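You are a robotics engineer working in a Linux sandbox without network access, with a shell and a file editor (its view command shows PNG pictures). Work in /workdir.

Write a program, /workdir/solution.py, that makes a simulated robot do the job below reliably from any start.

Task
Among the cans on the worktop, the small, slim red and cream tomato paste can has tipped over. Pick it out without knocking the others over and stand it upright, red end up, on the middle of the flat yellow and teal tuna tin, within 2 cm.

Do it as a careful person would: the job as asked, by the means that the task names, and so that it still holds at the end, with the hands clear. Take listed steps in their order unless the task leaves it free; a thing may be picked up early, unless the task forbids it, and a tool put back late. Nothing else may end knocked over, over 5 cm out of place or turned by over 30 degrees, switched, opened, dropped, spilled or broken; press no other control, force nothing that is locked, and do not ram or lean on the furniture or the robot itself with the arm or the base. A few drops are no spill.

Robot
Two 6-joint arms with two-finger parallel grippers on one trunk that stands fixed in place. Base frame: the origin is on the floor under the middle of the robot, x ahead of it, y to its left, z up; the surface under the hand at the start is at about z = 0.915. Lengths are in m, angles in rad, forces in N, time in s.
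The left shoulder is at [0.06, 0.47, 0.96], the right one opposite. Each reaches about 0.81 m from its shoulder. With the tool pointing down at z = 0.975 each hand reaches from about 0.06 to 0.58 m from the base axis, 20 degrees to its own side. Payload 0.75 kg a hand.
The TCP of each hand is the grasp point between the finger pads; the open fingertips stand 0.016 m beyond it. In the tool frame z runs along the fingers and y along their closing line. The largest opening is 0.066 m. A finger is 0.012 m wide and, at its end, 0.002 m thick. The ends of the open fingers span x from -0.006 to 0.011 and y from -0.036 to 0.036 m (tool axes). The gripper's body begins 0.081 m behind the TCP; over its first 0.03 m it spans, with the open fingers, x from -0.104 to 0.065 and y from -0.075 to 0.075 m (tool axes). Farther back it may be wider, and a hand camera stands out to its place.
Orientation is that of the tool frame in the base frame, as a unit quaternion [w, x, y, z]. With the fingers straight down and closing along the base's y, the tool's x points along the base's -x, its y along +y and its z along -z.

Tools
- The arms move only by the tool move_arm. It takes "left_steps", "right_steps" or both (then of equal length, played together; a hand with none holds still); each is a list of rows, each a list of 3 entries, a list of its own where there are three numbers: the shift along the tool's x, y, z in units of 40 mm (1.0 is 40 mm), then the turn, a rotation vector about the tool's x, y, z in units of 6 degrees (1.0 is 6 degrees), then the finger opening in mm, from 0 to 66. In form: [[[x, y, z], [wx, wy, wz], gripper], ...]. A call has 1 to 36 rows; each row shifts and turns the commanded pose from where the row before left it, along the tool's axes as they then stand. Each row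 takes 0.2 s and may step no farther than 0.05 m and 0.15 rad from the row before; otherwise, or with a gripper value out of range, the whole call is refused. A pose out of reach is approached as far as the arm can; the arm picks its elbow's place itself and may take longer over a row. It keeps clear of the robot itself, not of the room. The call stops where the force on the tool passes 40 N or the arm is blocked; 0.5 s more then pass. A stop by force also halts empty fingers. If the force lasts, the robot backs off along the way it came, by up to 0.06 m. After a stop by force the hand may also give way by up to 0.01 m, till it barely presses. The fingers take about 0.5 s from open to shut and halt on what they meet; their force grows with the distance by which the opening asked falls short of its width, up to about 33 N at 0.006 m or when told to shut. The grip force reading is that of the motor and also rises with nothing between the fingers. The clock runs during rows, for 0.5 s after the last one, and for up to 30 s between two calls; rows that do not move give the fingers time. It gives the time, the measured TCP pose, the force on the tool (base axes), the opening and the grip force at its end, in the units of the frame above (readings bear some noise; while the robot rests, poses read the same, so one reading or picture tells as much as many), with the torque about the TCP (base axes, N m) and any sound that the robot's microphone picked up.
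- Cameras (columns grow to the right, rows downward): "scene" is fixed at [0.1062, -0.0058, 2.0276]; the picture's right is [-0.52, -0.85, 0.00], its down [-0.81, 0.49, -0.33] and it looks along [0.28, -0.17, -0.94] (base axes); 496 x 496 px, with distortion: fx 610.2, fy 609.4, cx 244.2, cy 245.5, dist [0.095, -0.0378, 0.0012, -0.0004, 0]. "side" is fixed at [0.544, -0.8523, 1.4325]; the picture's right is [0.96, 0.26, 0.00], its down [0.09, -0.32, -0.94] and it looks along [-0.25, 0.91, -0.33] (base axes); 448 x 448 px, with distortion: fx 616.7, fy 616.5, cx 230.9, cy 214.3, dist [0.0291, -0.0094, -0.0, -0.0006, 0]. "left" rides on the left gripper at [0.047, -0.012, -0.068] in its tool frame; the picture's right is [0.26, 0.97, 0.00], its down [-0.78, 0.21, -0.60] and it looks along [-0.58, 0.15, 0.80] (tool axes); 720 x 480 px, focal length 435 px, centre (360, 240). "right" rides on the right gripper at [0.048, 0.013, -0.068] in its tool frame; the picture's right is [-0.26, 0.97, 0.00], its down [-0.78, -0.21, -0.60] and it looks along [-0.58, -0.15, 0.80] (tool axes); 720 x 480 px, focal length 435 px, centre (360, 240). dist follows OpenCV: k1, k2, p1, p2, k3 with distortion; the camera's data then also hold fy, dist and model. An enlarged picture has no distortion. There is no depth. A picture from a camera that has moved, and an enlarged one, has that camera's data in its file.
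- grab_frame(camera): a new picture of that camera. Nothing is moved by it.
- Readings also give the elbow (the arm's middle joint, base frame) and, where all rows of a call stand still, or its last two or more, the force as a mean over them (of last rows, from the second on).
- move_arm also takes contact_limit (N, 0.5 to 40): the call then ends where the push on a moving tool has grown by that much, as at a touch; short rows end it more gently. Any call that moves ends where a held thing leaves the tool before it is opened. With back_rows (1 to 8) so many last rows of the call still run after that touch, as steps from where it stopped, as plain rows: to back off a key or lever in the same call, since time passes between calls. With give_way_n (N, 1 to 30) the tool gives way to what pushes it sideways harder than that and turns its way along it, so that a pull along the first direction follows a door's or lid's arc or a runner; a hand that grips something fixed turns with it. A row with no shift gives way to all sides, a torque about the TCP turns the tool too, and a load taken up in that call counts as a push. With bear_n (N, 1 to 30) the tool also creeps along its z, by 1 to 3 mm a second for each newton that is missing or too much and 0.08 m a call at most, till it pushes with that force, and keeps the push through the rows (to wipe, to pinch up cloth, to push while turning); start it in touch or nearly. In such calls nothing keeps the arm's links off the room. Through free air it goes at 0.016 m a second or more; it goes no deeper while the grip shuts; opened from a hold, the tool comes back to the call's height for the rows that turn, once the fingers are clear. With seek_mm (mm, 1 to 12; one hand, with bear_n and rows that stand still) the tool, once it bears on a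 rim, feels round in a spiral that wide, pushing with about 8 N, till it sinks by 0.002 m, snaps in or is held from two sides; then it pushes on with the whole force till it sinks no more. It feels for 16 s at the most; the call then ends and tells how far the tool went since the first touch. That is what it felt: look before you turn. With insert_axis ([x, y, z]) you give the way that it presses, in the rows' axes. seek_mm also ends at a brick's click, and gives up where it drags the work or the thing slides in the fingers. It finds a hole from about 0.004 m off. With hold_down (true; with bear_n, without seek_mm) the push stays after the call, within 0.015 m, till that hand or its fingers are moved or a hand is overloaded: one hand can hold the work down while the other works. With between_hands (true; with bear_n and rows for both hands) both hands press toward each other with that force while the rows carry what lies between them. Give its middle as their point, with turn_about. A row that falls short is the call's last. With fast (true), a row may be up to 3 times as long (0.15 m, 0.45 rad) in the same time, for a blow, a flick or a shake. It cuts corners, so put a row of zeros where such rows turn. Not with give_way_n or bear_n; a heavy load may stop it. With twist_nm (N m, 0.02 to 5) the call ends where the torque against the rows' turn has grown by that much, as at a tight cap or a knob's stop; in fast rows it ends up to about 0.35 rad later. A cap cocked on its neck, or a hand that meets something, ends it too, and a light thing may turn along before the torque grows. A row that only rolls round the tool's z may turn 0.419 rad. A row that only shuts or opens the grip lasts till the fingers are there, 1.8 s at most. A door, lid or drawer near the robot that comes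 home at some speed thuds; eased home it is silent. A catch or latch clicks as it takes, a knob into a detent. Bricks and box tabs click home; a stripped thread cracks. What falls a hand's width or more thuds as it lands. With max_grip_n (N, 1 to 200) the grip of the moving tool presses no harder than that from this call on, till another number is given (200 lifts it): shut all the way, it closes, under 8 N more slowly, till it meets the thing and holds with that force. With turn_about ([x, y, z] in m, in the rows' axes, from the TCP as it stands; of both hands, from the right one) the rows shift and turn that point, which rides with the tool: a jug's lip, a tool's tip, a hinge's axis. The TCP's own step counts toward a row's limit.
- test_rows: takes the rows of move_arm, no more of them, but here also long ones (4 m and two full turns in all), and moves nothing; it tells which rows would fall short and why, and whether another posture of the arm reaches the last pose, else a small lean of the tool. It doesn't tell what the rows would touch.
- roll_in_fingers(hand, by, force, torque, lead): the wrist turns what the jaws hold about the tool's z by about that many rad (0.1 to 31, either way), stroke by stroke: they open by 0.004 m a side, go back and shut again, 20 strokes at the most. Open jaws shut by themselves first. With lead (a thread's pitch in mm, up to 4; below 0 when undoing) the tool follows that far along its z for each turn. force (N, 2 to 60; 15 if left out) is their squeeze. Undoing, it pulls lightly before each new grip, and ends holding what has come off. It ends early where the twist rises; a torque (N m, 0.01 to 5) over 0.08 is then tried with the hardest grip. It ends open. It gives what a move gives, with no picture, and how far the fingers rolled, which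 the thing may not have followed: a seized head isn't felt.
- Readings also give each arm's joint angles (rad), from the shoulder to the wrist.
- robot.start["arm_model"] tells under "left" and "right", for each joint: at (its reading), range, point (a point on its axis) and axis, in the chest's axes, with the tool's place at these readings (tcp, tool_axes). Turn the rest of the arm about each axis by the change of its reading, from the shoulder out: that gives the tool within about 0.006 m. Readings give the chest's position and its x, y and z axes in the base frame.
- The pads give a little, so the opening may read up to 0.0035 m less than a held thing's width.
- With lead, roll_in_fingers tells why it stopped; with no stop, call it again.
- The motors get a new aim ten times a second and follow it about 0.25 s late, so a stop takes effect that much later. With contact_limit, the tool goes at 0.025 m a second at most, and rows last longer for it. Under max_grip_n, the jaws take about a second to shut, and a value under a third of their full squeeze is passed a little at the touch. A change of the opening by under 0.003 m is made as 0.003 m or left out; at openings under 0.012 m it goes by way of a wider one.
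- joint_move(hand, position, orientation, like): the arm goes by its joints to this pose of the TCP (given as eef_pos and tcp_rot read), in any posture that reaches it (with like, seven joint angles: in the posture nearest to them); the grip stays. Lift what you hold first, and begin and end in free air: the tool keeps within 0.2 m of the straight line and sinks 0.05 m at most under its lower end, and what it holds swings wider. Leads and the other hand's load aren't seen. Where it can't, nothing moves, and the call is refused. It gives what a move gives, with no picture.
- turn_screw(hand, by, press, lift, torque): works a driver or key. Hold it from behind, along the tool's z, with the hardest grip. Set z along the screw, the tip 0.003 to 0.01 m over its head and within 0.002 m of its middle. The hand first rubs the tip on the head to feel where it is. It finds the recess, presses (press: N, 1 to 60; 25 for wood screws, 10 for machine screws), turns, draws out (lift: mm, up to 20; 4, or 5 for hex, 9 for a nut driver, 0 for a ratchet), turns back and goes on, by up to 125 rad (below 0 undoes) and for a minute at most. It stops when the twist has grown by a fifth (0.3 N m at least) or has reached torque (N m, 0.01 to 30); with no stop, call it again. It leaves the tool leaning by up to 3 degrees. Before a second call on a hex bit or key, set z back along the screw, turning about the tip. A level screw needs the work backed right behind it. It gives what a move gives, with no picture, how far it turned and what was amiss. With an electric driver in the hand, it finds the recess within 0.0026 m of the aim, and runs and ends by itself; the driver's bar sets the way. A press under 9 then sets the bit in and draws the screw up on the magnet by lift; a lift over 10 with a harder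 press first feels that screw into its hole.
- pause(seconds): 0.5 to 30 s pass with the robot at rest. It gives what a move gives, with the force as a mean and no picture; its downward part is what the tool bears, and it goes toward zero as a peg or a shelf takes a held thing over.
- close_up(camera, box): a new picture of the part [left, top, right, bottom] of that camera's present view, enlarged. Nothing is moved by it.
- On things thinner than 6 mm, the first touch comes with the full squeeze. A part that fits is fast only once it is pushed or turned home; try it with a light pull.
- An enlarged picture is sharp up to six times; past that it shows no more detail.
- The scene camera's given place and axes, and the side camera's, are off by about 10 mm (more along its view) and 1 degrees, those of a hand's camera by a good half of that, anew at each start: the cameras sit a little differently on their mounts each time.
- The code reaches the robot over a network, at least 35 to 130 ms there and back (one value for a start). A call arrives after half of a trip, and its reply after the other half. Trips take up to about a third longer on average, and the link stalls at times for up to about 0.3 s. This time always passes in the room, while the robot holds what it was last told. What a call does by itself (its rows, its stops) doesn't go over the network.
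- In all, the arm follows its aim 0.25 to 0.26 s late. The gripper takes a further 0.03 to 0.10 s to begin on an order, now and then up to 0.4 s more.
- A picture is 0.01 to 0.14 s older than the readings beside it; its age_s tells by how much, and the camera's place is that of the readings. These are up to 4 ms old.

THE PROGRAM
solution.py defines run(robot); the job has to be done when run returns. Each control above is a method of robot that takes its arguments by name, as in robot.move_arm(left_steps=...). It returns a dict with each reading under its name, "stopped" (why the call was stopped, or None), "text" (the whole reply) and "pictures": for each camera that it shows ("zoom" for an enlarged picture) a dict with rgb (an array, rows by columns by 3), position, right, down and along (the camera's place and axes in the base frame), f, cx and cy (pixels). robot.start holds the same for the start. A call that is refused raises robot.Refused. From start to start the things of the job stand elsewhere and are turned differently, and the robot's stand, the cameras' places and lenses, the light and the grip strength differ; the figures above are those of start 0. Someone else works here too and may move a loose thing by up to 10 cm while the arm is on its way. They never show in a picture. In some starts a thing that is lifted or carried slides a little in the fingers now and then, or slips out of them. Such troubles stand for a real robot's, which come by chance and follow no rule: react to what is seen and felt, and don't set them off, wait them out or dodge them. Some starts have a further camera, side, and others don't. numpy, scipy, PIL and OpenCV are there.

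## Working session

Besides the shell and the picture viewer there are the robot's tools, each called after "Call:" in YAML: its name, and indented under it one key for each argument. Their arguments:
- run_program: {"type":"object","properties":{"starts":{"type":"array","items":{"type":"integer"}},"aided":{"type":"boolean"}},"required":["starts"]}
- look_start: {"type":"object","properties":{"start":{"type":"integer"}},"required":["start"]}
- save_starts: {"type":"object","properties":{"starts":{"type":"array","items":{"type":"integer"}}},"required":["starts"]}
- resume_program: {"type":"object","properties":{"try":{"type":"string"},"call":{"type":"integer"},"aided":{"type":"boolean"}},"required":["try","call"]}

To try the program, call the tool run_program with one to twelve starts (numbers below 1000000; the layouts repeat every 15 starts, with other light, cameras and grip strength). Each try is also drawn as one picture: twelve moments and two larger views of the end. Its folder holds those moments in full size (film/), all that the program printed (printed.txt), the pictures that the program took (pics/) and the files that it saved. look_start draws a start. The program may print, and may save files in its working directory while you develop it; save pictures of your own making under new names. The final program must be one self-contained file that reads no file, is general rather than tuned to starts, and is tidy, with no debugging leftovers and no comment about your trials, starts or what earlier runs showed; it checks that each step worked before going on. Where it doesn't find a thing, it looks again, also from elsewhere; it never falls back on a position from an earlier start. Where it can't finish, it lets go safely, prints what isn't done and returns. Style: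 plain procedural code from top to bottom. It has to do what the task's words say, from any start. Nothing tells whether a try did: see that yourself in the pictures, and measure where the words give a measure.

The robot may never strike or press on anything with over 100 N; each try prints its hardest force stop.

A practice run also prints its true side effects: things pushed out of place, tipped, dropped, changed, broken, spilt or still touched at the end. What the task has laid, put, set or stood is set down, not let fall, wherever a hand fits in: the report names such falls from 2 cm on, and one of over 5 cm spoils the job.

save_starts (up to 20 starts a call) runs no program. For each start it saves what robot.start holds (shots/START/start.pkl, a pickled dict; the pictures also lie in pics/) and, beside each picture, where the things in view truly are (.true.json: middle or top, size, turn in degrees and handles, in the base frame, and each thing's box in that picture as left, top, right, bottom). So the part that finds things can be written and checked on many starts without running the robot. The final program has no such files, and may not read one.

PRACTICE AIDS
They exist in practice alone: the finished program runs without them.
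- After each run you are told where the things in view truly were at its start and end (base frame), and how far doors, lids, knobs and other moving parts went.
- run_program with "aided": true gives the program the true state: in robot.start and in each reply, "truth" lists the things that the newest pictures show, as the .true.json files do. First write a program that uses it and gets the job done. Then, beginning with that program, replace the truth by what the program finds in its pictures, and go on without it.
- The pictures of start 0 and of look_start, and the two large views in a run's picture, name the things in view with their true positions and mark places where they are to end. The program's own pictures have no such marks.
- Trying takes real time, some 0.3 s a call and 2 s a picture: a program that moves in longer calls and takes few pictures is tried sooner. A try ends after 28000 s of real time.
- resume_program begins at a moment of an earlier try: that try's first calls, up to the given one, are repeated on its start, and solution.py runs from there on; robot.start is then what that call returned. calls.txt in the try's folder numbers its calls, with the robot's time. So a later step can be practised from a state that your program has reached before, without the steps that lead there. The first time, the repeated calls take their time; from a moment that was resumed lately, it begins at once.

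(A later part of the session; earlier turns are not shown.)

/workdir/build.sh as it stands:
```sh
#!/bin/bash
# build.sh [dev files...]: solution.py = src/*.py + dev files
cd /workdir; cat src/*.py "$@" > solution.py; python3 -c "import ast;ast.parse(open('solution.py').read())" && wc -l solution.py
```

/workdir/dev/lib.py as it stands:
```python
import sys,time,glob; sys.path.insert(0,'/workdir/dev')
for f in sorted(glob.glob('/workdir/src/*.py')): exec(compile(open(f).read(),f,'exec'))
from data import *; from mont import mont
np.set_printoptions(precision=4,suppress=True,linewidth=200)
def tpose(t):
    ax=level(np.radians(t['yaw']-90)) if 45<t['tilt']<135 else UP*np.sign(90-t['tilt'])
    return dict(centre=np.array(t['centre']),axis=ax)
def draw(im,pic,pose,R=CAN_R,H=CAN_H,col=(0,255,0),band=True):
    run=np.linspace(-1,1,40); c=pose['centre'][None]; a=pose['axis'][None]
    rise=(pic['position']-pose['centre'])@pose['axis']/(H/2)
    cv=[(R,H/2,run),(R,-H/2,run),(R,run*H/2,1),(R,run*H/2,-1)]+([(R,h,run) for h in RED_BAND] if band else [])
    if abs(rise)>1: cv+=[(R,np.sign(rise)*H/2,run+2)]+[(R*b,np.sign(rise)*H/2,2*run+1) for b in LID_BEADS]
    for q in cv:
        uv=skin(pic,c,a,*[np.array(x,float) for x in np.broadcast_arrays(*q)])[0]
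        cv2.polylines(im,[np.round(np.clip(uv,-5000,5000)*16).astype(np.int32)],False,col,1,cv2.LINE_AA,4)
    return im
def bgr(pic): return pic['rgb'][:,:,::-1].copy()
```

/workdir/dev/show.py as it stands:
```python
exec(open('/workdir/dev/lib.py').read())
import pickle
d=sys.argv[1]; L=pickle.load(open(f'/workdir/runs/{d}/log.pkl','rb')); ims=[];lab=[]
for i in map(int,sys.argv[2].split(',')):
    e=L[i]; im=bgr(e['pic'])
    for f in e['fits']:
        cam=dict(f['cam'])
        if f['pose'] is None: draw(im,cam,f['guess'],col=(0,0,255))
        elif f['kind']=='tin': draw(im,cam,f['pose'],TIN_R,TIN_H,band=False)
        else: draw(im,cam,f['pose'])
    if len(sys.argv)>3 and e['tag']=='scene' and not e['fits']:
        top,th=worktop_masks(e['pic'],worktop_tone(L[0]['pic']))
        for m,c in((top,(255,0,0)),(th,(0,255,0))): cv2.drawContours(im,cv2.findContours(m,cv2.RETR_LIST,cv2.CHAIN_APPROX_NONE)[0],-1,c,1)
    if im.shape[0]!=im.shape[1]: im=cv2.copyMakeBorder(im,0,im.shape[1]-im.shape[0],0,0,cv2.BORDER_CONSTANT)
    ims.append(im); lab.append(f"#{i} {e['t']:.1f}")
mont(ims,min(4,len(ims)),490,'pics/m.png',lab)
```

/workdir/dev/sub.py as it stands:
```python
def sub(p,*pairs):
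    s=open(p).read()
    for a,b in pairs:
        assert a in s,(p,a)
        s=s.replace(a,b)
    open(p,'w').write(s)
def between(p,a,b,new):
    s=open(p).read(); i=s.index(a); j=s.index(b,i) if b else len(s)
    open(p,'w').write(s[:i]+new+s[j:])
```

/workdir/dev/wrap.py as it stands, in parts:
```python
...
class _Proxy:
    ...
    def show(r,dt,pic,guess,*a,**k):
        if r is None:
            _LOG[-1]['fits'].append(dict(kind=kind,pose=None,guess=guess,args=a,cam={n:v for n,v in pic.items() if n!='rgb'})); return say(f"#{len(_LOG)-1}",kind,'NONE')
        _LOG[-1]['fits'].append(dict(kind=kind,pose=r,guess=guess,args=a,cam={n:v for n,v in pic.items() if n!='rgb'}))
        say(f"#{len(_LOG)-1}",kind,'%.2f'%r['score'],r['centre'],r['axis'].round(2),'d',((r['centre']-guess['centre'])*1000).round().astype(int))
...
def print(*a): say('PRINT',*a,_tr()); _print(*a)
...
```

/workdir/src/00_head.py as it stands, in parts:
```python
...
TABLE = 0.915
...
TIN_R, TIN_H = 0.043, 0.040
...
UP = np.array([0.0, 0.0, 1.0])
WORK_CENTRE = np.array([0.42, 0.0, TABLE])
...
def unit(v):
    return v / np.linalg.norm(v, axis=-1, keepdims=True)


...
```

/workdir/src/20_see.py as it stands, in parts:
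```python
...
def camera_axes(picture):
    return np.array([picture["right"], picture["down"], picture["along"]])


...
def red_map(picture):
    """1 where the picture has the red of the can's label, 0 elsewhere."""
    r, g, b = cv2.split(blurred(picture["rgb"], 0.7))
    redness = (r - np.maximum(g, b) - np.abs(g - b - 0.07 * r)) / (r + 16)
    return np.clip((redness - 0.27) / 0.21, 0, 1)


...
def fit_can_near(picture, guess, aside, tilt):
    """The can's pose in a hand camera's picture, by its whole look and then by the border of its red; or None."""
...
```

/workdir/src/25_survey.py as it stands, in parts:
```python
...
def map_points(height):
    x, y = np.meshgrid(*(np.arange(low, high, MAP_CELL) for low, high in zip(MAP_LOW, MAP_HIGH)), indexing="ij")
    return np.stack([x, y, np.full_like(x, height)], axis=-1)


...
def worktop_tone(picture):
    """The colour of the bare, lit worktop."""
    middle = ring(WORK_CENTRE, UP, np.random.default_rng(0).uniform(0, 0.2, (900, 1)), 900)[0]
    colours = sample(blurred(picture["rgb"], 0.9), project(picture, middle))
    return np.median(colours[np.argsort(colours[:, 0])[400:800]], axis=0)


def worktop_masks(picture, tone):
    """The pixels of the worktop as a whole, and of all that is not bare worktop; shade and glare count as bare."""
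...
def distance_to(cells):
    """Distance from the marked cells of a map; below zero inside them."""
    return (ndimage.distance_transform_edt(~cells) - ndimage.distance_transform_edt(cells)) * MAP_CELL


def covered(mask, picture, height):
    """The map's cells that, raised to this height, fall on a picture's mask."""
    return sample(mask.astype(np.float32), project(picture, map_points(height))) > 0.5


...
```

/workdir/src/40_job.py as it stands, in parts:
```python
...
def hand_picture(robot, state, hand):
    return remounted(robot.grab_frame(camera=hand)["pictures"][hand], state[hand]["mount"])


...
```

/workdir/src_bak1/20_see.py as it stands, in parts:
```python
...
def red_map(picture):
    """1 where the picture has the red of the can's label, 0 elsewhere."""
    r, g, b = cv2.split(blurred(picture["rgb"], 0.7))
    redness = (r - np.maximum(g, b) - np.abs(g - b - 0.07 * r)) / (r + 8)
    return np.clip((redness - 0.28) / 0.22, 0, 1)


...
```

View /workdir/pics/m.png

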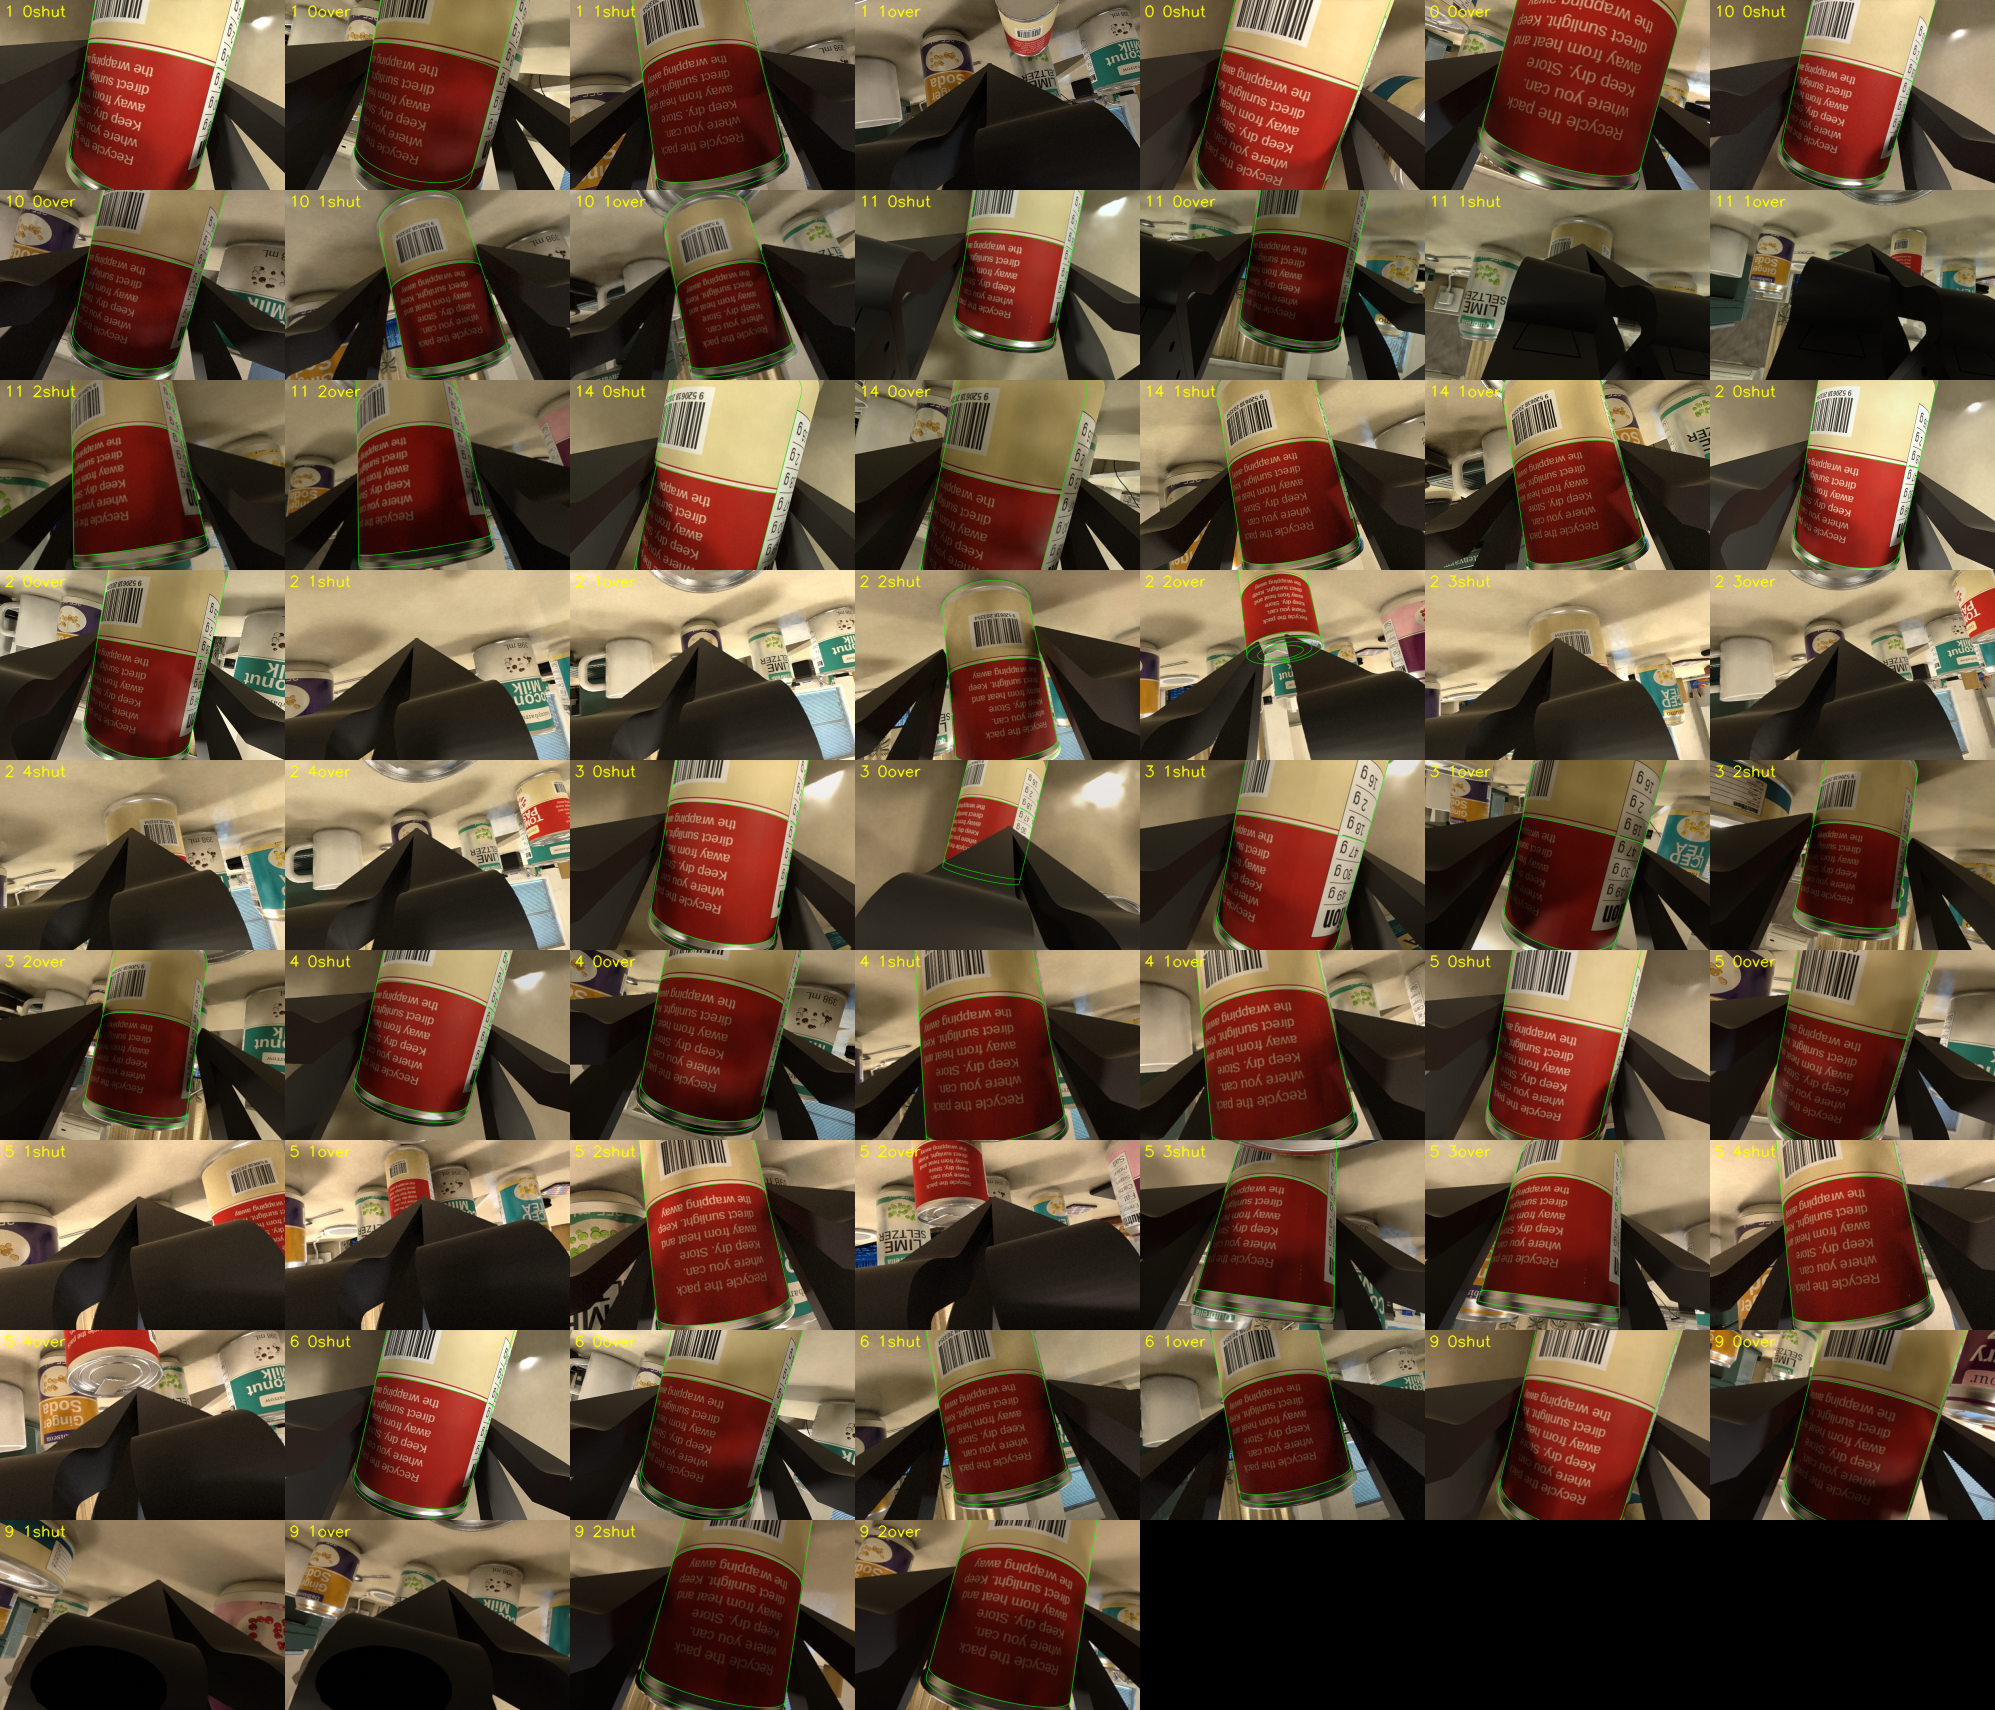

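```bash
cd /workdir && python3 - <<'EOF'
exec(open('dev/sub.py').read())
sub('src/20_see.py',('/ (r + 16)\n    return np.clip((redness - 0.27) / 0.21, 0, 1)','/ (r + 8)\n    return np.clip((redness - 0.28) / 0.22, 0, 1)'))
EOF
cat > dev/v6.py <<'EOF'
exec(open('/workdir/dev/lib.py').read())
import pickle
L=pickle.load(open('/workdir/runs/011_start2/log.pkl','rb'))
for i in (12,14,15,125):
    e=L[i]; f=e['fits'][0]; pic=dict(f['cam'],rgb=e['pic']['rgb']); p=e['pic']; y=np.array([0.97,0.21,0.15])@camera_axes(p)
    for d in (0,0.03):
        r=fit_can_near(pic,dict(f['guess'],centre=f['guess']['centre']-d*UP,pinch=unit(y)),0.012,0.1); print(i,d,r and (r['centre']-f['guess']['centre'],r['axis'],r['score']))
# moved check
w=None; cells=map_points(TABLE)[...,:2]
for run in ('011_start1','011_start2'):
  L=pickle.load(open(f'/workdir/runs/{run}/log.pkl','rb')); out=[]
  tone=worktop_tone(L[0]['pic'])
  for i,e in enumerate(L):
    if 'world' in e: w=e['world']
    if w and e['tag']=='scene' and e['pic']['f']<900:
        ov=e['pic']; taken=(w["to_tall"] < -0.008) | (np.linalg.norm(cells - w["tin"][:2], axis=-1) < TIN_R - 0.008)
        taken &= np.linalg.norm(cells - WORK_CENTRE[:2], axis=-1) < 0.33
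        v=taken & ~covered(worktop_masks(ov,tone)[1],ov,TABLE+TIN_H); out.append(round(-distance_to(v).min()*1000) if v.any() else 0)
  print(out)
EOF
python3 dev/v6.py & python3 dev/t_hand.py shut,over pics/m.png | paste - - | head -8; wait; ./build.sh dev/wrap.py
```

```text
12 0 (array([0.0001, 0.0001, 0.004 ]), array([-0.9991, -0.0277, -0.0308]), np.float64(2.2880888070370613))
12 0.03 (array([0.0001, 0.    , 0.004 ]), array([-0.9992, -0.0274, -0.0303]), np.float64(2.287944025468228))
14 0 (array([ 0.0024,  0.0001, -0.0209]), array([-0.989 , -0.022 , -0.1462]), np.float64(2.181696166783065))
14 0.03 (array([ 0.0024,  0.0002, -0.0208]), array([-0.9888, -0.022 , -0.1477]), np.float64(2.183565684351758))
15 0 (array([ 0.0014, -0.0004,  0.0016]), array([-0.0141, -0.0039,  0.9999]), np.float64(1.850748123095765))
15 0.03 (array([ 0.0015, -0.0004,  0.0016]), array([-0.0151, -0.0041,  0.9999]), np.float64(1.8537180535967273))
125 0 (array([ 0.0037, -0.01  , -0.0489]), array([0.0312, 0.0238, 0.9992]), np.float64(1.6532021752244375))
125 0.03 (array([ 0.0038, -0.0099, -0.0489]), array([0.0298, 0.0234, 0.9993]), np.float64(1.6500410309842868))
[0, 2, 0, 0, 0, 0]
[21, 0, 0, 0, 0, 0, 0, 0, 0, 0, 0, 0, 0, 0, 0, 0, 0, 0, 0, 0, 0, 0, 0, 0, 0, 0, 0, 0, 0, 0, 0, 0, 0, 0, 0]
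1 0shut l [2.31 2.27] [ 2. -4.  2.] [ 9. -1.  2.]	1 0over l [2.13 2.13] [  2. -11.   0.] [ 5. -2.  8.]
1 1shut r [3.01 3.01] [ 1. -2. -4.] [ 6. -1.  7.]	1 1over NONE
0 0shut l [2.66 2.66] [ 3. -6.  0.] [ 9. -1.  2.]	0 0over l [2.46 2.46] [  1. -12.   5.] [26.  0.  3.]
10 0shut l [2.22 2.22] [ 3. -3.  0.] [12.  0.  2.]	10 0over l [2.27 2.27] [ 0. -4.  0.] [11. -1.  2.]
10 1shut r [2.84 2.85] [-3. 16.  4.] [-8.  0.  9.]	10 1over r [2.37 2.37] [ 0. 13.  4.] [-9.  0.  9.]
11 0shut l [2.1 2.1] [ 5.  2. -1.] [10.  0.  3.]	11 0over l [2.01 2.01] [7. 2. 1.] [9. 1. 3.]
11 1shut NONE	11 1over NONE
11 2shut r [1.94 1.84] [ 3. -8. -5.] [ 9. -2.  8.]	11 2over r [1.99 1.97] [ 1. -8. -6.] [ 9. -2.  8.]
1087 solution.py
```

```bash
cd /workdir && python3 - <<'EOF'
exec(open('dev/sub.py').read())
between('src/40_job.py','    picture, place, axes, held = hand_picture','def take_can','''    place, axes, held = arm["place"], arm["axes"], arm["held"]
    for drop in (0.0, 0.03):
        guess = dict(centre=place + axes @ held["centre"] - drop * UP, axis=axes @ held["axis"], pinch=axes[:, 1])
        can = fit_can_near(hand_picture(robot, state, hand), guess, 0.012, 0.1)
        if can:
            arm["held"] = dict(centre=(can["centre"] - place) @ axes, axis=can["axis"] @ axes)
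            break
    return np.linalg.norm(arm["held"]["centre"] - held["centre"])


''')
EOF
./build.sh dev/wrap.py
cat > dev/brief.sh <<'EOF'
#!/bin/bash
for d in /workdir/runs/$1_start*; do echo "== $(basename $d)"; grep -E "SURVEY|MOVE|STOP|PRINT|NONE|lower|slid ([5-9]|[0-9][0-9]) " $d/out.txt | cut -c1-${2:-190}; done
EOF
chmod +x dev/brief.sh
```

```text
1087 solution.py
```

Call:
run_program:
  starts: [2,0,5,9,3]
  aided: true

```text
start 2: the program ran to its end; ended at 133 s after 108 calls; force stops 0; side effects: none; picture: runs/012_start2/film.png
truly, at the start (base frame, m): tomato paste can middle [0.43, 0.056, 0.942], turned -90.0 degrees; tuna can middle [0.317, -0.191, 0.935], turned 46.0 degrees; buckle middle [0.375, 0.505, 0.92], turned -60.0 degrees; steel key middle [0.378, 0.582, 0.916], turned to -0.0 degrees (shut -70.0, open 70.0); brass key middle [0.342, 0.604, 0.916], turned to -0.0 degrees (shut -70.0, open 70.0); house keys middle [0.37, 0.61, 0.916], turned -100.0 degrees; coffee maker brew button middle [0.609, -0.484, 1.111], slid to -0.0 (shut 0.0, open 0.002); gum pack flap middle [0.361, 0.697, 0.939], turned to -0.0 degrees (shut 0.0, open 150.0); dark coffee pod middle [0.539, -0.458, 0.939], turned -73.0 degrees; mild coffee pod middle [0.538, -0.514, 0.939], turned -102.0 degrees; phone middle [0.5, 0.37, 0.92], turned -12.0 degrees; cherry fizz can middle [0.38, 0.2, 0.976], turned -90.0 degrees; decaf coffee pod middle [0.536, -0.57, 0.939], turned -96.0 degrees; coffee pod tray middle [0.54, -0.52, 0.926], turned -90.0 degrees; gum pack middle [0.361, 0.715, 0.932], turned -98.0 degrees; white mug middle [0.551, -0.336, 0.961], turned -120.0 degrees
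truly, at the end (base frame, m): tomato paste can middle [0.314, -0.186, 0.997], turned 96.0 degrees; tuna can middle [0.317, -0.191, 0.935], turned 46.0 degrees; buckle middle [0.375, 0.505, 0.92], turned -60.0 degrees; steel key middle [0.378, 0.582, 0.916], turned to -0.0 degrees (shut -70.0, open 70.0); brass key middle [0.342, 0.604, 0.916], turned to -0.0 degrees (shut -70.0, open 70.0); coffee maker brew button middle [0.609, -0.484, 1.111], slid to -0.0 (shut 0.0, open 0.002); gum pack flap middle [0.361, 0.697, 0.939], turned to -0.0 degrees (shut 0.0, open 150.0); dark coffee pod middle [0.539, -0.458, 0.939], turned -73.0 degrees; mild coffee pod middle [0.538, -0.514, 0.939], turned -102.0 degrees; phone middle [0.5, 0.37, 0.92], turned -12.0 degrees; decaf coffee pod middle [0.536, -0.57, 0.939], turned -96.0 degrees; gum pack middle [0.361, 0.715, 0.932], turned -98.0 degrees; cherry fizz can middle [0.38, 0.2, 0.976], turned -90.0 degrees; coffee pod tray middle [0.54, -0.52, 0.926], turned -90.0 degrees; white mug middle [0.551, -0.336, 0.961], turned -120.0 degrees; memory stick middle [0.457, 0.72, 0.919], turned -125.0 degrees
truly, parts that move: steel key turns from -70 (shut) to 70 (open) degrees: -0 at the start, -0 to -0 on the way, -0 at the end; brass key turns from -70 (shut) to 70 (open) degrees: -0 at the start, -0 to -0 on the way, -0 at the end; coffee maker brew button slides from 0 (shut) to 2 (open) mm: -0 at the start, -0 to -0 on the way, -0 at the end; gum pack flap turns from 0 (shut) to 150 (open) degrees: -0 at the start, -0 to -0 on the way, -0 at the end; bar top drawer slides from 0 (shut) to 210 (open) mm: 0 at the start, 0 to 0 on the way, 0 at the end; coffee maker lid turns from 0 (shut) to 85 (open) degrees: -0 at the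 start, -0 to -0 on the way, -0 at the end
Starting over: the left arm was stopped: stopped in row 5 (left hand): the held thing left the tool; the commanded pose is now the measured one.
Done: the can stands on the tin, red end up, 6 mm off its middle.

start 0: the program ran to its end; ended at 98 s after 80 calls; force stops 0; side effects: none; picture: runs/012_start0/film.png
truly, at the start (base frame, m): tomato paste can middle [0.48, 0.006, 0.942], turned -90.0 degrees; tuna can middle [0.464, -0.099, 0.935], turned 79.0 degrees; buckle middle [0.425, 0.455, 0.92], turned -60.0 degrees; brass key middle [0.392, 0.554, 0.916], turned to -0.0 degrees (shut -70.0, open 70.0); steel key middle [0.428, 0.532, 0.916], turned to -0.0 degrees (shut -70.0, open 70.0); house keys middle [0.42, 0.56, 0.916], turned -100.0 degrees; gum pack flap middle [0.411, 0.647, 0.939], turned to -0.0 degrees (shut 0.0, open 150.0); gum pack middle [0.411, 0.665, 0.932], turned -98.0 degrees; dark coffee pod middle [0.589, -0.508, 0.939], turned -73.0 degrees; coffee maker brew button middle [0.659, -0.534, 1.111], slid to -0.0 (shut 0.0, open 0.002); mild coffee pod middle [0.588, -0.564, 0.939], turned -102.0 degrees; phone middle [0.55, 0.32, 0.92], turned -12.0 degrees; memory stick middle [0.507, 0.67, 0.919], turned -125.0 degrees; white mug middle [0.601, -0.386, 0.961], turned -120.0 degrees; cherry fizz can middle [0.43, 0.15, 0.976], turned -90.0 degrees; coffee pod tray middle [0.59, -0.57, 0.926], turned -90.0 degrees
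truly, at the end (base frame, m): tomato paste can middle [0.47, -0.099, 0.997], turned 69.0 degrees; tuna can middle [0.464, -0.099, 0.935], turned 79.0 degrees; buckle middle [0.425, 0.455, 0.92], turned -60.0 degrees; brass key middle [0.392, 0.554, 0.916], turned to -0.0 degrees (shut -70.0, open 70.0); steel key middle [0.428, 0.532, 0.916], turned to -0.0 degrees (shut -70.0, open 70.0); gum pack flap middle [0.411, 0.647, 0.939], turned to -0.0 degrees (shut 0.0, open 150.0); gum pack middle [0.411, 0.665, 0.932], turned -98.0 degrees; dark coffee pod middle [0.589, -0.508, 0.939], turned -73.0 degrees; coffee maker brew button middle [0.659, -0.534, 1.111], slid to -0.0 (shut 0.0, open 0.002); mild coffee pod middle [0.588, -0.564, 0.939], turned -102.0 degrees; memory stick middle [0.507, 0.67, 0.919], turned -125.0 degrees; phone middle [0.55, 0.32, 0.92], turned -12.0 degrees; white mug middle [0.601, -0.386, 0.961], turned -120.0 degrees; decaf coffee pod middle [0.586, -0.62, 0.939], turned -96.0 degrees; coffee pod tray middle [0.59, -0.57, 0.926], turned -90.0 degrees; cherry fizz can middle [0.43, 0.15, 0.976], turned -90.0 degrees
truly, parts that move: brass key turns from -70 (shut) to 70 (open) degrees: -0 at the start, -0 to -0 on the way, -0 at the end; steel key turns from -70 (shut) to 70 (open) degrees: -0 at the start, -0 to -0 on the way, -0 at the end; gum pack flap turns from 0 (shut) to 150 (open) degrees: -0 at the start, -0 to -0 on the way, -0 at the end; coffee maker brew button slides from 0 (shut) to 2 (open) mm: -0 at the start, -0 to -0 on the way, -0 at the end; bar top drawer slides from 0 (shut) to 210 (open) mm: 0 at the start, 0 to 0 on the way, 0 at the end; coffee maker lid turns from 0 (shut) to 85 (open) degrees: -0 at the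 start, -0 to -0 on the way, -0 at the end
Done: the can stands on the tin, red end up, 5 mm off its middle.

start 5: the program ran to its end; ended at 133 s after 105 calls; force stops 0; side effects: none; picture: runs/012_start5/film.png
truly, at the start (base frame, m): tomato paste can middle [0.43, 0.106, 0.942], turned -90.0 degrees; tuna can middle [0.336, 0.053, 0.935], turned -55.0 degrees; buckle middle [0.375, 0.555, 0.92], turned -60.0 degrees; cherry fizz can middle [0.38, 0.25, 0.976], turned -90.0 degrees; steel key middle [0.378, 0.632, 0.916], turned to -0.0 degrees (shut -70.0, open 70.0); brass key middle [0.342, 0.654, 0.916], turned to -0.0 degrees (shut -70.0, open 70.0); phone middle [0.5, 0.42, 0.92], turned -12.0 degrees; house keys middle [0.37, 0.66, 0.916], turned -100.0 degrees; mild coffee pod middle [0.538, -0.464, 0.939], turned -102.0 degrees; decaf coffee pod middle [0.536, -0.52, 0.939], turned -96.0 degrees; dark coffee pod middle [0.539, -0.408, 0.939], turned -73.0 degrees; coffee pod tray middle [0.54, -0.47, 0.926], turned -90.0 degrees; gum pack flap middle [0.361, 0.747, 0.939], turned to -0.0 degrees (shut 0.0, open 150.0); blue mug middle [0.539, -0.663, 0.961], turned 110.0 degrees; iced tea can middle [0.54, 0.24, 0.976], turned -90.0 degrees; white mug middle [0.551, -0.286, 0.961], turned -120.0 degrees
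truly, at the end (base frame, m): tomato paste can middle [0.334, 0.051, 0.997], turned 70.0 degrees; tuna can middle [0.336, 0.053, 0.935], turned -55.0 degrees; buckle middle [0.375, 0.555, 0.92], turned -60.0 degrees; steel key middle [0.378, 0.632, 0.916], turned to -0.0 degrees (shut -70.0, open 70.0); cherry fizz can middle [0.38, 0.25, 0.976], turned -90.0 degrees; brass key middle [0.342, 0.654, 0.916], turned to -0.0 degrees (shut -70.0, open 70.0); phone middle [0.5, 0.42, 0.92], turned -12.0 degrees; mild coffee pod middle [0.538, -0.464, 0.939], turned -102.0 degrees; decaf coffee pod middle [0.536, -0.52, 0.939], turned -96.0 degrees; dark coffee pod middle [0.539, -0.408, 0.939], turned -73.0 degrees; coffee pod tray middle [0.54, -0.47, 0.926], turned -90.0 degrees; blue mug middle [0.539, -0.663, 0.961], turned 110.0 degrees; white mug middle [0.551, -0.286, 0.961], turned -120.0 degrees; iced tea can middle [0.54, 0.24, 0.976], turned -90.0 degrees; coffee maker lid middle [0.679, -0.39, 1.141], turned to -0.0 degrees (shut 0.0, open 85.0); color swatch case middle [0.628, 0.415, 0.918], turned -98.0 degrees
truly, parts that move: steel key turns from -70 (shut) to 70 (open) degrees: -0 at the start, -0 to -0 on the way, -0 at the end; brass key turns from -70 (shut) to 70 (open) degrees: -0 at the start, -0 to -0 on the way, -0 at the end; gum pack flap turns from 0 (shut) to 150 (open) degrees: -0 at the start, -0 to -0 on the way, -0 at the end; coffee maker lid turns from 0 (shut) to 85 (open) degrees: -0 at the start, -0 to -0 on the way, -0 at the end
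Starting over: the right arm was stopped: stopped in row 1 (right hand): the held thing left the tool; the commanded pose is now the measured one.
Done: the can stands on the tin, red end up, 1 mm off its middle.

start 9: the program ran to its end; ended at 123 s after 92 calls; force stops 0; side effects: none; picture: runs/012_start9/film.png
truly, at the start (base frame, m): tomato paste can middle [0.48, 0.006, 0.942], turned -90.0 degrees; tuna can middle [0.391, -0.053, 0.935], turned 35.0 degrees; buckle middle [0.425, 0.455, 0.92], turned -60.0 degrees; brass key middle [0.392, 0.554, 0.916], turned to -0.0 degrees (shut -70.0, open 70.0); steel key middle [0.428, 0.532, 0.916], turned to -0.0 degrees (shut -70.0, open 70.0); house keys middle [0.42, 0.56, 0.916], turned -100.0 degrees; gum pack flap middle [0.411, 0.647, 0.939], turned to -0.0 degrees (shut 0.0, open 150.0); gum pack middle [0.411, 0.665, 0.932], turned -98.0 degrees; dark coffee pod middle [0.589, -0.508, 0.939], turned -73.0 degrees; mild coffee pod middle [0.588, -0.564, 0.939], turned -102.0 degrees; phone middle [0.55, 0.32, 0.92], turned -12.0 degrees; memory stick middle [0.507, 0.67, 0.919], turned -125.0 degrees; white mug middle [0.601, -0.386, 0.961], turned -120.0 degrees; coffee pod tray middle [0.59, -0.57, 0.926], turned -90.0 degrees; decaf coffee pod middle [0.586, -0.62, 0.939], turned -96.0 degrees; ginger soda can middle [0.56, -0.24, 0.976], turned -90.0 degrees
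truly, at the end (base frame, m): tomato paste can middle [0.391, -0.049, 0.997], turned 103.0 degrees; tuna can middle [0.387, -0.054, 0.935], turned 35.0 degrees; buckle middle [0.425, 0.455, 0.92], turned -60.0 degrees; brass key middle [0.392, 0.554, 0.916], turned to -0.0 degrees (shut -70.0, open 70.0); steel key middle [0.428, 0.532, 0.916], turned to -0.0 degrees (shut -70.0, open 70.0); house keys middle [0.42, 0.56, 0.916], turned -100.0 degrees; gum pack flap middle [0.411, 0.647, 0.939], turned to -0.0 degrees (shut 0.0, open 150.0); gum pack middle [0.411, 0.665, 0.932], turned -98.0 degrees; dark coffee pod middle [0.589, -0.508, 0.939], turned -73.0 degrees; mild coffee pod middle [0.588, -0.564, 0.939], turned -102.0 degrees; memory stick middle [0.507, 0.67, 0.919], turned -125.0 degrees; phone middle [0.55, 0.32, 0.92], turned -12.0 degrees; white mug middle [0.601, -0.386, 0.961], turned -120.0 degrees; coffee pod tray middle [0.59, -0.57, 0.926], turned -90.0 degrees; decaf coffee pod middle [0.586, -0.62, 0.939], turned -96.0 degrees; cherry fizz can middle [0.43, 0.15, 0.976], turned -90.0 degrees
truly, parts that move: brass key turns from -70 (shut) to 70 (open) degrees: -0 at the start, -0 to -0 on the way, -0 at the end; steel key turns from -70 (shut) to 70 (open) degrees: -0 at the start, -0 to -0 on the way, -0 at the end; gum pack flap turns from 0 (shut) to 150 (open) degrees: -0 at the start, -0 to -0 on the way, -0 at the end
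Done: the can stands on the tin, red end up, 7 mm off its middle.

start 3: the program ran to its end; ended at 169 s after 125 calls; force stops 0; side effects: none; picture: runs/012_start3/film.png
truly, at the start (base frame, m): tomato paste can middle [0.43, 0.056, 0.942], turned -90.0 degrees; tuna can middle [0.341, -0.05, 0.935], turned 106.0 degrees; buckle middle [0.375, 0.505, 0.92], turned -60.0 degrees; steel key middle [0.378, 0.582, 0.916], turned to -0.0 degrees (shut -70.0, open 70.0); brass key middle [0.342, 0.604, 0.916], turned to -0.0 degrees (shut -70.0, open 70.0); house keys middle [0.37, 0.61, 0.916], turned -100.0 degrees; gum pack flap middle [0.361, 0.697, 0.939], turned to -0.0 degrees (shut 0.0, open 150.0); dark coffee pod middle [0.539, -0.458, 0.939], turned -73.0 degrees; mild coffee pod middle [0.538, -0.514, 0.939], turned -102.0 degrees; phone middle [0.5, 0.37, 0.92], turned -12.0 degrees; decaf coffee pod middle [0.536, -0.57, 0.939], turned -96.0 degrees; cherry fizz can middle [0.38, 0.2, 0.976], turned -90.0 degrees; gum pack middle [0.361, 0.715, 0.932], turned -98.0 degrees; coffee pod tray middle [0.54, -0.52, 0.926], turned -90.0 degrees; white mug middle [0.551, -0.336, 0.961], turned -120.0 degrees; coffee maker lid middle [0.679, -0.44, 1.141], turned to -0.0 degrees (shut 0.0, open 85.0)
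truly, at the end (base frame, m): tomato paste can middle [0.337, -0.047, 0.997], turned 30.0 degrees; tuna can middle [0.341, -0.05, 0.935], turned 106.0 degrees; buckle middle [0.375, 0.505, 0.92], turned -60.0 degrees; steel key middle [0.378, 0.582, 0.916], turned to -0.0 degrees (shut -70.0, open 70.0); brass key middle [0.342, 0.604, 0.916], turned to -0.0 degrees (shut -70.0, open 70.0); dark coffee pod middle [0.539, -0.458, 0.939], turned -73.0 degrees; phone middle [0.5, 0.37, 0.92], turned -12.0 degrees; mild coffee pod middle [0.538, -0.514, 0.939], turned -102.0 degrees; decaf coffee pod middle [0.536, -0.57, 0.939], turned -96.0 degrees; cherry fizz can middle [0.38, 0.2, 0.976], turned -90.0 degrees; coffee pod tray middle [0.54, -0.52, 0.926], turned -90.0 degrees; white mug middle [0.551, -0.336, 0.961], turned -120.0 degrees; lanyard middle [0.521, 0.676, 0.92]; coffee maker lid middle [0.679, -0.44, 1.141], turned to -0.0 degrees (shut 0.0, open 85.0); ginger soda can middle [0.51, -0.19, 0.976], turned -90.0 degrees; blue mug middle [0.539, -0.713, 0.961], turned 110.0 degrees
truly, parts that move: steel key turns from -70 (shut) to 70 (open) degrees: -0 at the start, -0 to -0 on the way, -0 at the end; brass key turns from -70 (shut) to 70 (open) degrees: -0 at the start, -0 to -0 on the way, -0 at the end; gum pack flap turns from 0 (shut) to 150 (open) degrees: -0 at the start, -0 to -0 on the way, -0 at the end; coffee maker lid turns from 0 (shut) to 85 (open) degrees: -0 at the start, -0 to -0 on the way, -0 at the end; bar top drawer slides from 0 (shut) to 210 (open) mm: 0 at the start, 0 to 0 on the way, 0 at the end
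Starting over: the left arm was stopped: stopped in row 6 (left hand): the held thing left the tool; the commanded pose is now the measured one.
Starting over: the left arm was stopped: stopped in row 7 (left hand): the held thing left the tool; the commanded pose is now the measured one.
Done: the can stands on the tin, red end up, 4 mm off its middle.
```

```bash
cd /workdir && dev/brief.sh 012
```

```text
== 012_start0
   0.0 SURVEY [0.5035 0.0027 0.942 ] [-1.  0. -0.] tin [ 0.4873 -0.1021  0.955 ] off inf TRUE [0.48, 0.006, 0.942] tilt 90 tin [0.464, -0.099, 0.935]
   0.0 MOVE left lean 38 from v0 to 3 goal [0.475  0.025  0.9575] lift [-0.0246  0.      0.0545] 0.0s
  41.2 lower True [-1.4  0.9 -4.8]
  50.9 SURVEY [0.4582 0.0242 0.9575] [0. 0. 1.] tin [ 0.4874 -0.1033  0.955 ] off inf TRUE [0.435, 0.027, 0.957] tilt 0 tin [0.464, -0.099, 0.935]
  50.9 MOVE right lean 45 from 16 to 16 goal [ 0.4874 -0.1033  0.9975] lift [-0.0272 -0.0079  0.068 ] 0.0s
  86.6 lower True [  2.9  -0.1 -18.5]
  95.9 SURVEY [ 0.491  -0.1021  0.9975] [0. 0. 1.] tin [ 0.4865 -0.1027  0.955 ] off 0.004619786236212934 TRUE [0.47, -0.099, 0.997] tilt 0 tin [0.464, -0.099, 0.935]
  95.9 PRINT Done: the can stands on the tin, red end up, 5 mm off its middle. TRUE [0.47, -0.099, 0.997] tilt 0 tin [0.464, -0.099, 0.935]
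== 012_start2
   0.0 SURVEY [0.443  0.0784 0.942 ] [-1.   -0.02  0.  ] tin [ 0.3287 -0.1716  0.955 ] off inf TRUE [0.43, 0.056, 0.942] tilt 90 tin [0.317, -0.191, 0.935]
   0.0 MOVE left lean 32 from v0 to -22 goal [ 0.4    -0.05    0.9575] lift [-0.0212 -0.0003  0.0545] 0.1s
  26.4 STOP stopped in row 5 (left hand): the held thing left the tool; the commanded pose is now the measured one
  26.4 PRINT Starting over: the left arm was stopped: stopped in row 5 (left hand): the held thing left the tool; the commanded pose is now the measured one. TRUE [0.425, 0.059, 0.942] tilt 
  34.5 SURVEY [0.4386 0.0826 0.942 ] [-1.    0.04 -0.  ] tin [ 0.3287 -0.1716  0.955 ] off inf TRUE [0.425, 0.059, 0.942] tilt 90 tin [0.317, -0.191, 0.935]
  34.5 MOVE left lean 32 from v10 to -22 goal [ 0.4    -0.05    0.9575] lift [-0.0214 -0.005   0.0545] 0.1s
  78.2 lower True [ -0.7  -1.2 -15.9]
  88.2 SURVEY [ 0.4023 -0.053   0.9575] [0. 0. 1.] tin [ 0.3288 -0.1715  0.955 ] off inf TRUE [0.39, -0.073, 0.957] tilt 0 tin [0.317, -0.191, 0.935]
  88.2 MOVE right lean 45 from 16 to 16 goal [ 0.3288 -0.1715  0.9975] lift [-0.0272 -0.0076  0.068 ] 0.0s
 122.8 lower True [  0.4   2.2 -21.6]
 130.7 SURVEY [ 0.325  -0.1665  0.9975] [0. 0. 1.] tin [ 0.3276 -0.1721  0.955 ] off 0.00617506724196052 TRUE [0.314, -0.186, 0.997] tilt 0 tin [0.317, -0.191, 0.935]
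 130.7 PRINT Done: the can stands on the tin, red end up, 6 mm off its middle. TRUE [0.314, -0.186, 0.997] tilt 0 tin [0.317, -0.191, 0.935]
== 012_start3
   0.0 SURVEY [0.4335 0.0416 0.942 ] [-1. -0.  0.] tin [ 0.3448 -0.0647  0.955 ] off inf TRUE [0.43, 0.056, 0.942] tilt 90 tin [0.341, -0.05, 0.935]
   0.0 MOVE left lean 32 from v0 to -21 goal [0.325  0.075  0.9575] lift [-0.0212 -0.      0.0545] 0.0s
  25.0 STOP stopped in row 6 (left hand): the held thing left the tool; the commanded pose is now the measured one
  25.0 PRINT Starting over: the left arm was stopped: stopped in row 6 (left hand): the held thing left the tool; the commanded pose is now the measured one. TRUE [0.432, 0.025, 0.942] tilt 
  33.2 SURVEY [0.436  0.0107 0.942 ] [-1.    0.02  0.  ] tin [ 0.3448 -0.0647  0.955 ] off inf TRUE [0.432, 0.025, 0.942] tilt 90 tin [0.341, -0.05, 0.935]
  33.2 MOVE left lean 21 from v0 to -21 goal [0.325  0.075  0.9575] lift [-0.0375  0.0468  0.0545] 0.1s
  58.5 STOP stopped in row 7 (left hand): the held thing left the tool; the commanded pose is now the measured one
  58.5 PRINT Starting over: the left arm was stopped: stopped in row 7 (left hand): the held thing left the tool; the commanded pose is now the measured one. TRUE [0.412, 0.065, 0.942] tilt 
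  66.8 SURVEY [0.4159 0.0505 0.942 ] [-1.    0.03  0.  ] tin [ 0.3445 -0.0648  0.955 ] off inf TRUE [0.412, 0.065, 0.942] tilt 90 tin [0.341, -0.05, 0.935]
  66.8 MOVE right lean 32 from v10 to 25 goal [0.375  0.075  0.9575] lift [-0.0214 -0.0052  0.0545] 0.0s
 107.9 lower True [  2.6   2.1 -19.1]
 118.5 SURVEY [0.3753 0.0782 0.9575] [0. 0. 1.] tin [ 0.3448 -0.0647  0.955 ] off inf TRUE [0.372, 0.092, 0.957] tilt 0 tin [0.341, -0.05, 0.935]
 118.5 MOVE left lean 45 from 19 to -12 goal [ 0.3448 -0.0647  0.9975] lift [-0.0268 -0.0091  0.068 ] 0.0s
 156.0 lower True [  0.6   0.6 -15.9]
 166.0 SURVEY [ 0.3402 -0.0604  0.9975] [0. 0. 1.] tin [ 0.3426 -0.064   0.955 ] off 0.0043234596290308855 TRUE [0.337, -0.047, 0.997] tilt 0 tin [0.341, -0.05, 0.935]
 166.0 PRINT Done: the can stands on the tin, red end up, 4 mm off its middle. TRUE [0.337, -0.047, 0.997] tilt 0 tin [0.341, -0.05, 0.935]
== 012_start5
   0.0 SURVEY [0.4298 0.086  0.942 ] [-1.  0.  0.] tin [0.336  0.0351 0.955 ] off inf TRUE [0.43, 0.106, 0.942] tilt 90 tin [0.336, 0.053, 0.935]
   0.0 MOVE left lean 32 from v0 to -8 goal [ 0.4    -0.075   0.9575] lift [-0.0206  0.0218  0.0715] 1.0s
  43.9 lower True [  0.8  -1.2 -20.1]
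  54.3 SURVEY [ 0.4095 -0.0734  0.9575] [0. 0. 1.] tin [0.3355 0.0349 0.955 ] off inf TRUE [0.41, -0.056, 0.957] tilt 0 tin [0.336, 0.053, 0.935]
  54.3 MOVE right lean 45 from 14 to 14 goal [0.3355 0.0349 0.9975] lift [-0.0275 -0.0067  0.068 ] 0.0s
  74.7 #28 near NONE
  74.7 #29 near NONE
  77.6 STOP stopped in row 1 (right hand): the held thing left the tool; the commanded pose is now the measured one
  77.6 PRINT Starting over: the right arm was stopped: stopped in row 1 (right hand): the held thing left the tool; the commanded pose is now the measured one. TRUE [0.38, -0.049, 0.957] til
  84.4 SURVEY [ 0.3793 -0.0656  0.9575] [0. 0. 1.] tin [0.3355 0.0353 0.955 ] off inf TRUE [0.38, -0.049, 0.957] tilt 0 tin [0.336, 0.053, 0.935]
  84.4 MOVE right lean 45 from 17 to 17 goal [0.3355 0.0353 0.9975] lift [-0.0271 -0.0081  0.068 ] 0.0s
 120.6 lower True [ -1.   -0.4 -15.6]
 130.4 SURVEY [0.3345 0.0343 0.9975] [0. 0. 1.] tin [0.3351 0.0349 0.955 ] off 0.0008351869014091046 TRUE [0.334, 0.051, 0.997] tilt 0 tin [0.336, 0.053, 0.935]
 130.4 PRINT Done: the can stands on the tin, red end up, 1 mm off its middle. TRUE [0.334, 0.051, 0.997] tilt 0 tin [0.336, 0.053, 0.935]
== 012_start9
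   0.0 SURVEY [ 0.4718 -0.0151  0.942 ] [-1.  0.  0.] tin [ 0.3814 -0.0725  0.955 ] off inf TRUE [0.48, 0.006, 0.942] tilt 90 tin [0.391, -0.053, 0.935]
   0.0 MOVE right lean 32 from v0 to 2 goal [ 0.45   -0.175   0.9575] lift [-0.0212  0.0001  0.0545] 17.8s
  67.8 lower True [  0.7   3.1 -14.6]
  76.5 SURVEY [ 0.4415 -0.1759  0.9575] [0. 0. 1.] tin [ 0.3776 -0.0735  0.955 ] off inf TRUE [0.451, -0.155, 0.957] tilt 0 tin [0.387, -0.054, 0.935]
  76.5 MOVE right lean 45 from 3 to 3 goal [ 0.3776 -0.0735  0.9975] lift [-0.0283 -0.0013  0.068 ] 0.0s
 111.2 lower True [  1.    0.8 -22. ]
 120.6 SURVEY [ 0.3825 -0.0679  0.9975] [0. 0. 1.] tin [ 0.3802 -0.0746  0.955 ] off 0.007042243669798479 TRUE [0.391, -0.049, 0.997] tilt 0 tin [0.387, -0.054, 0.935]
 120.6 PRINT Done: the can stands on the tin, red end up, 7 mm off its middle. TRUE [0.391, -0.049, 0.997] tilt 0 tin [0.387, -0.054, 0.935]
```

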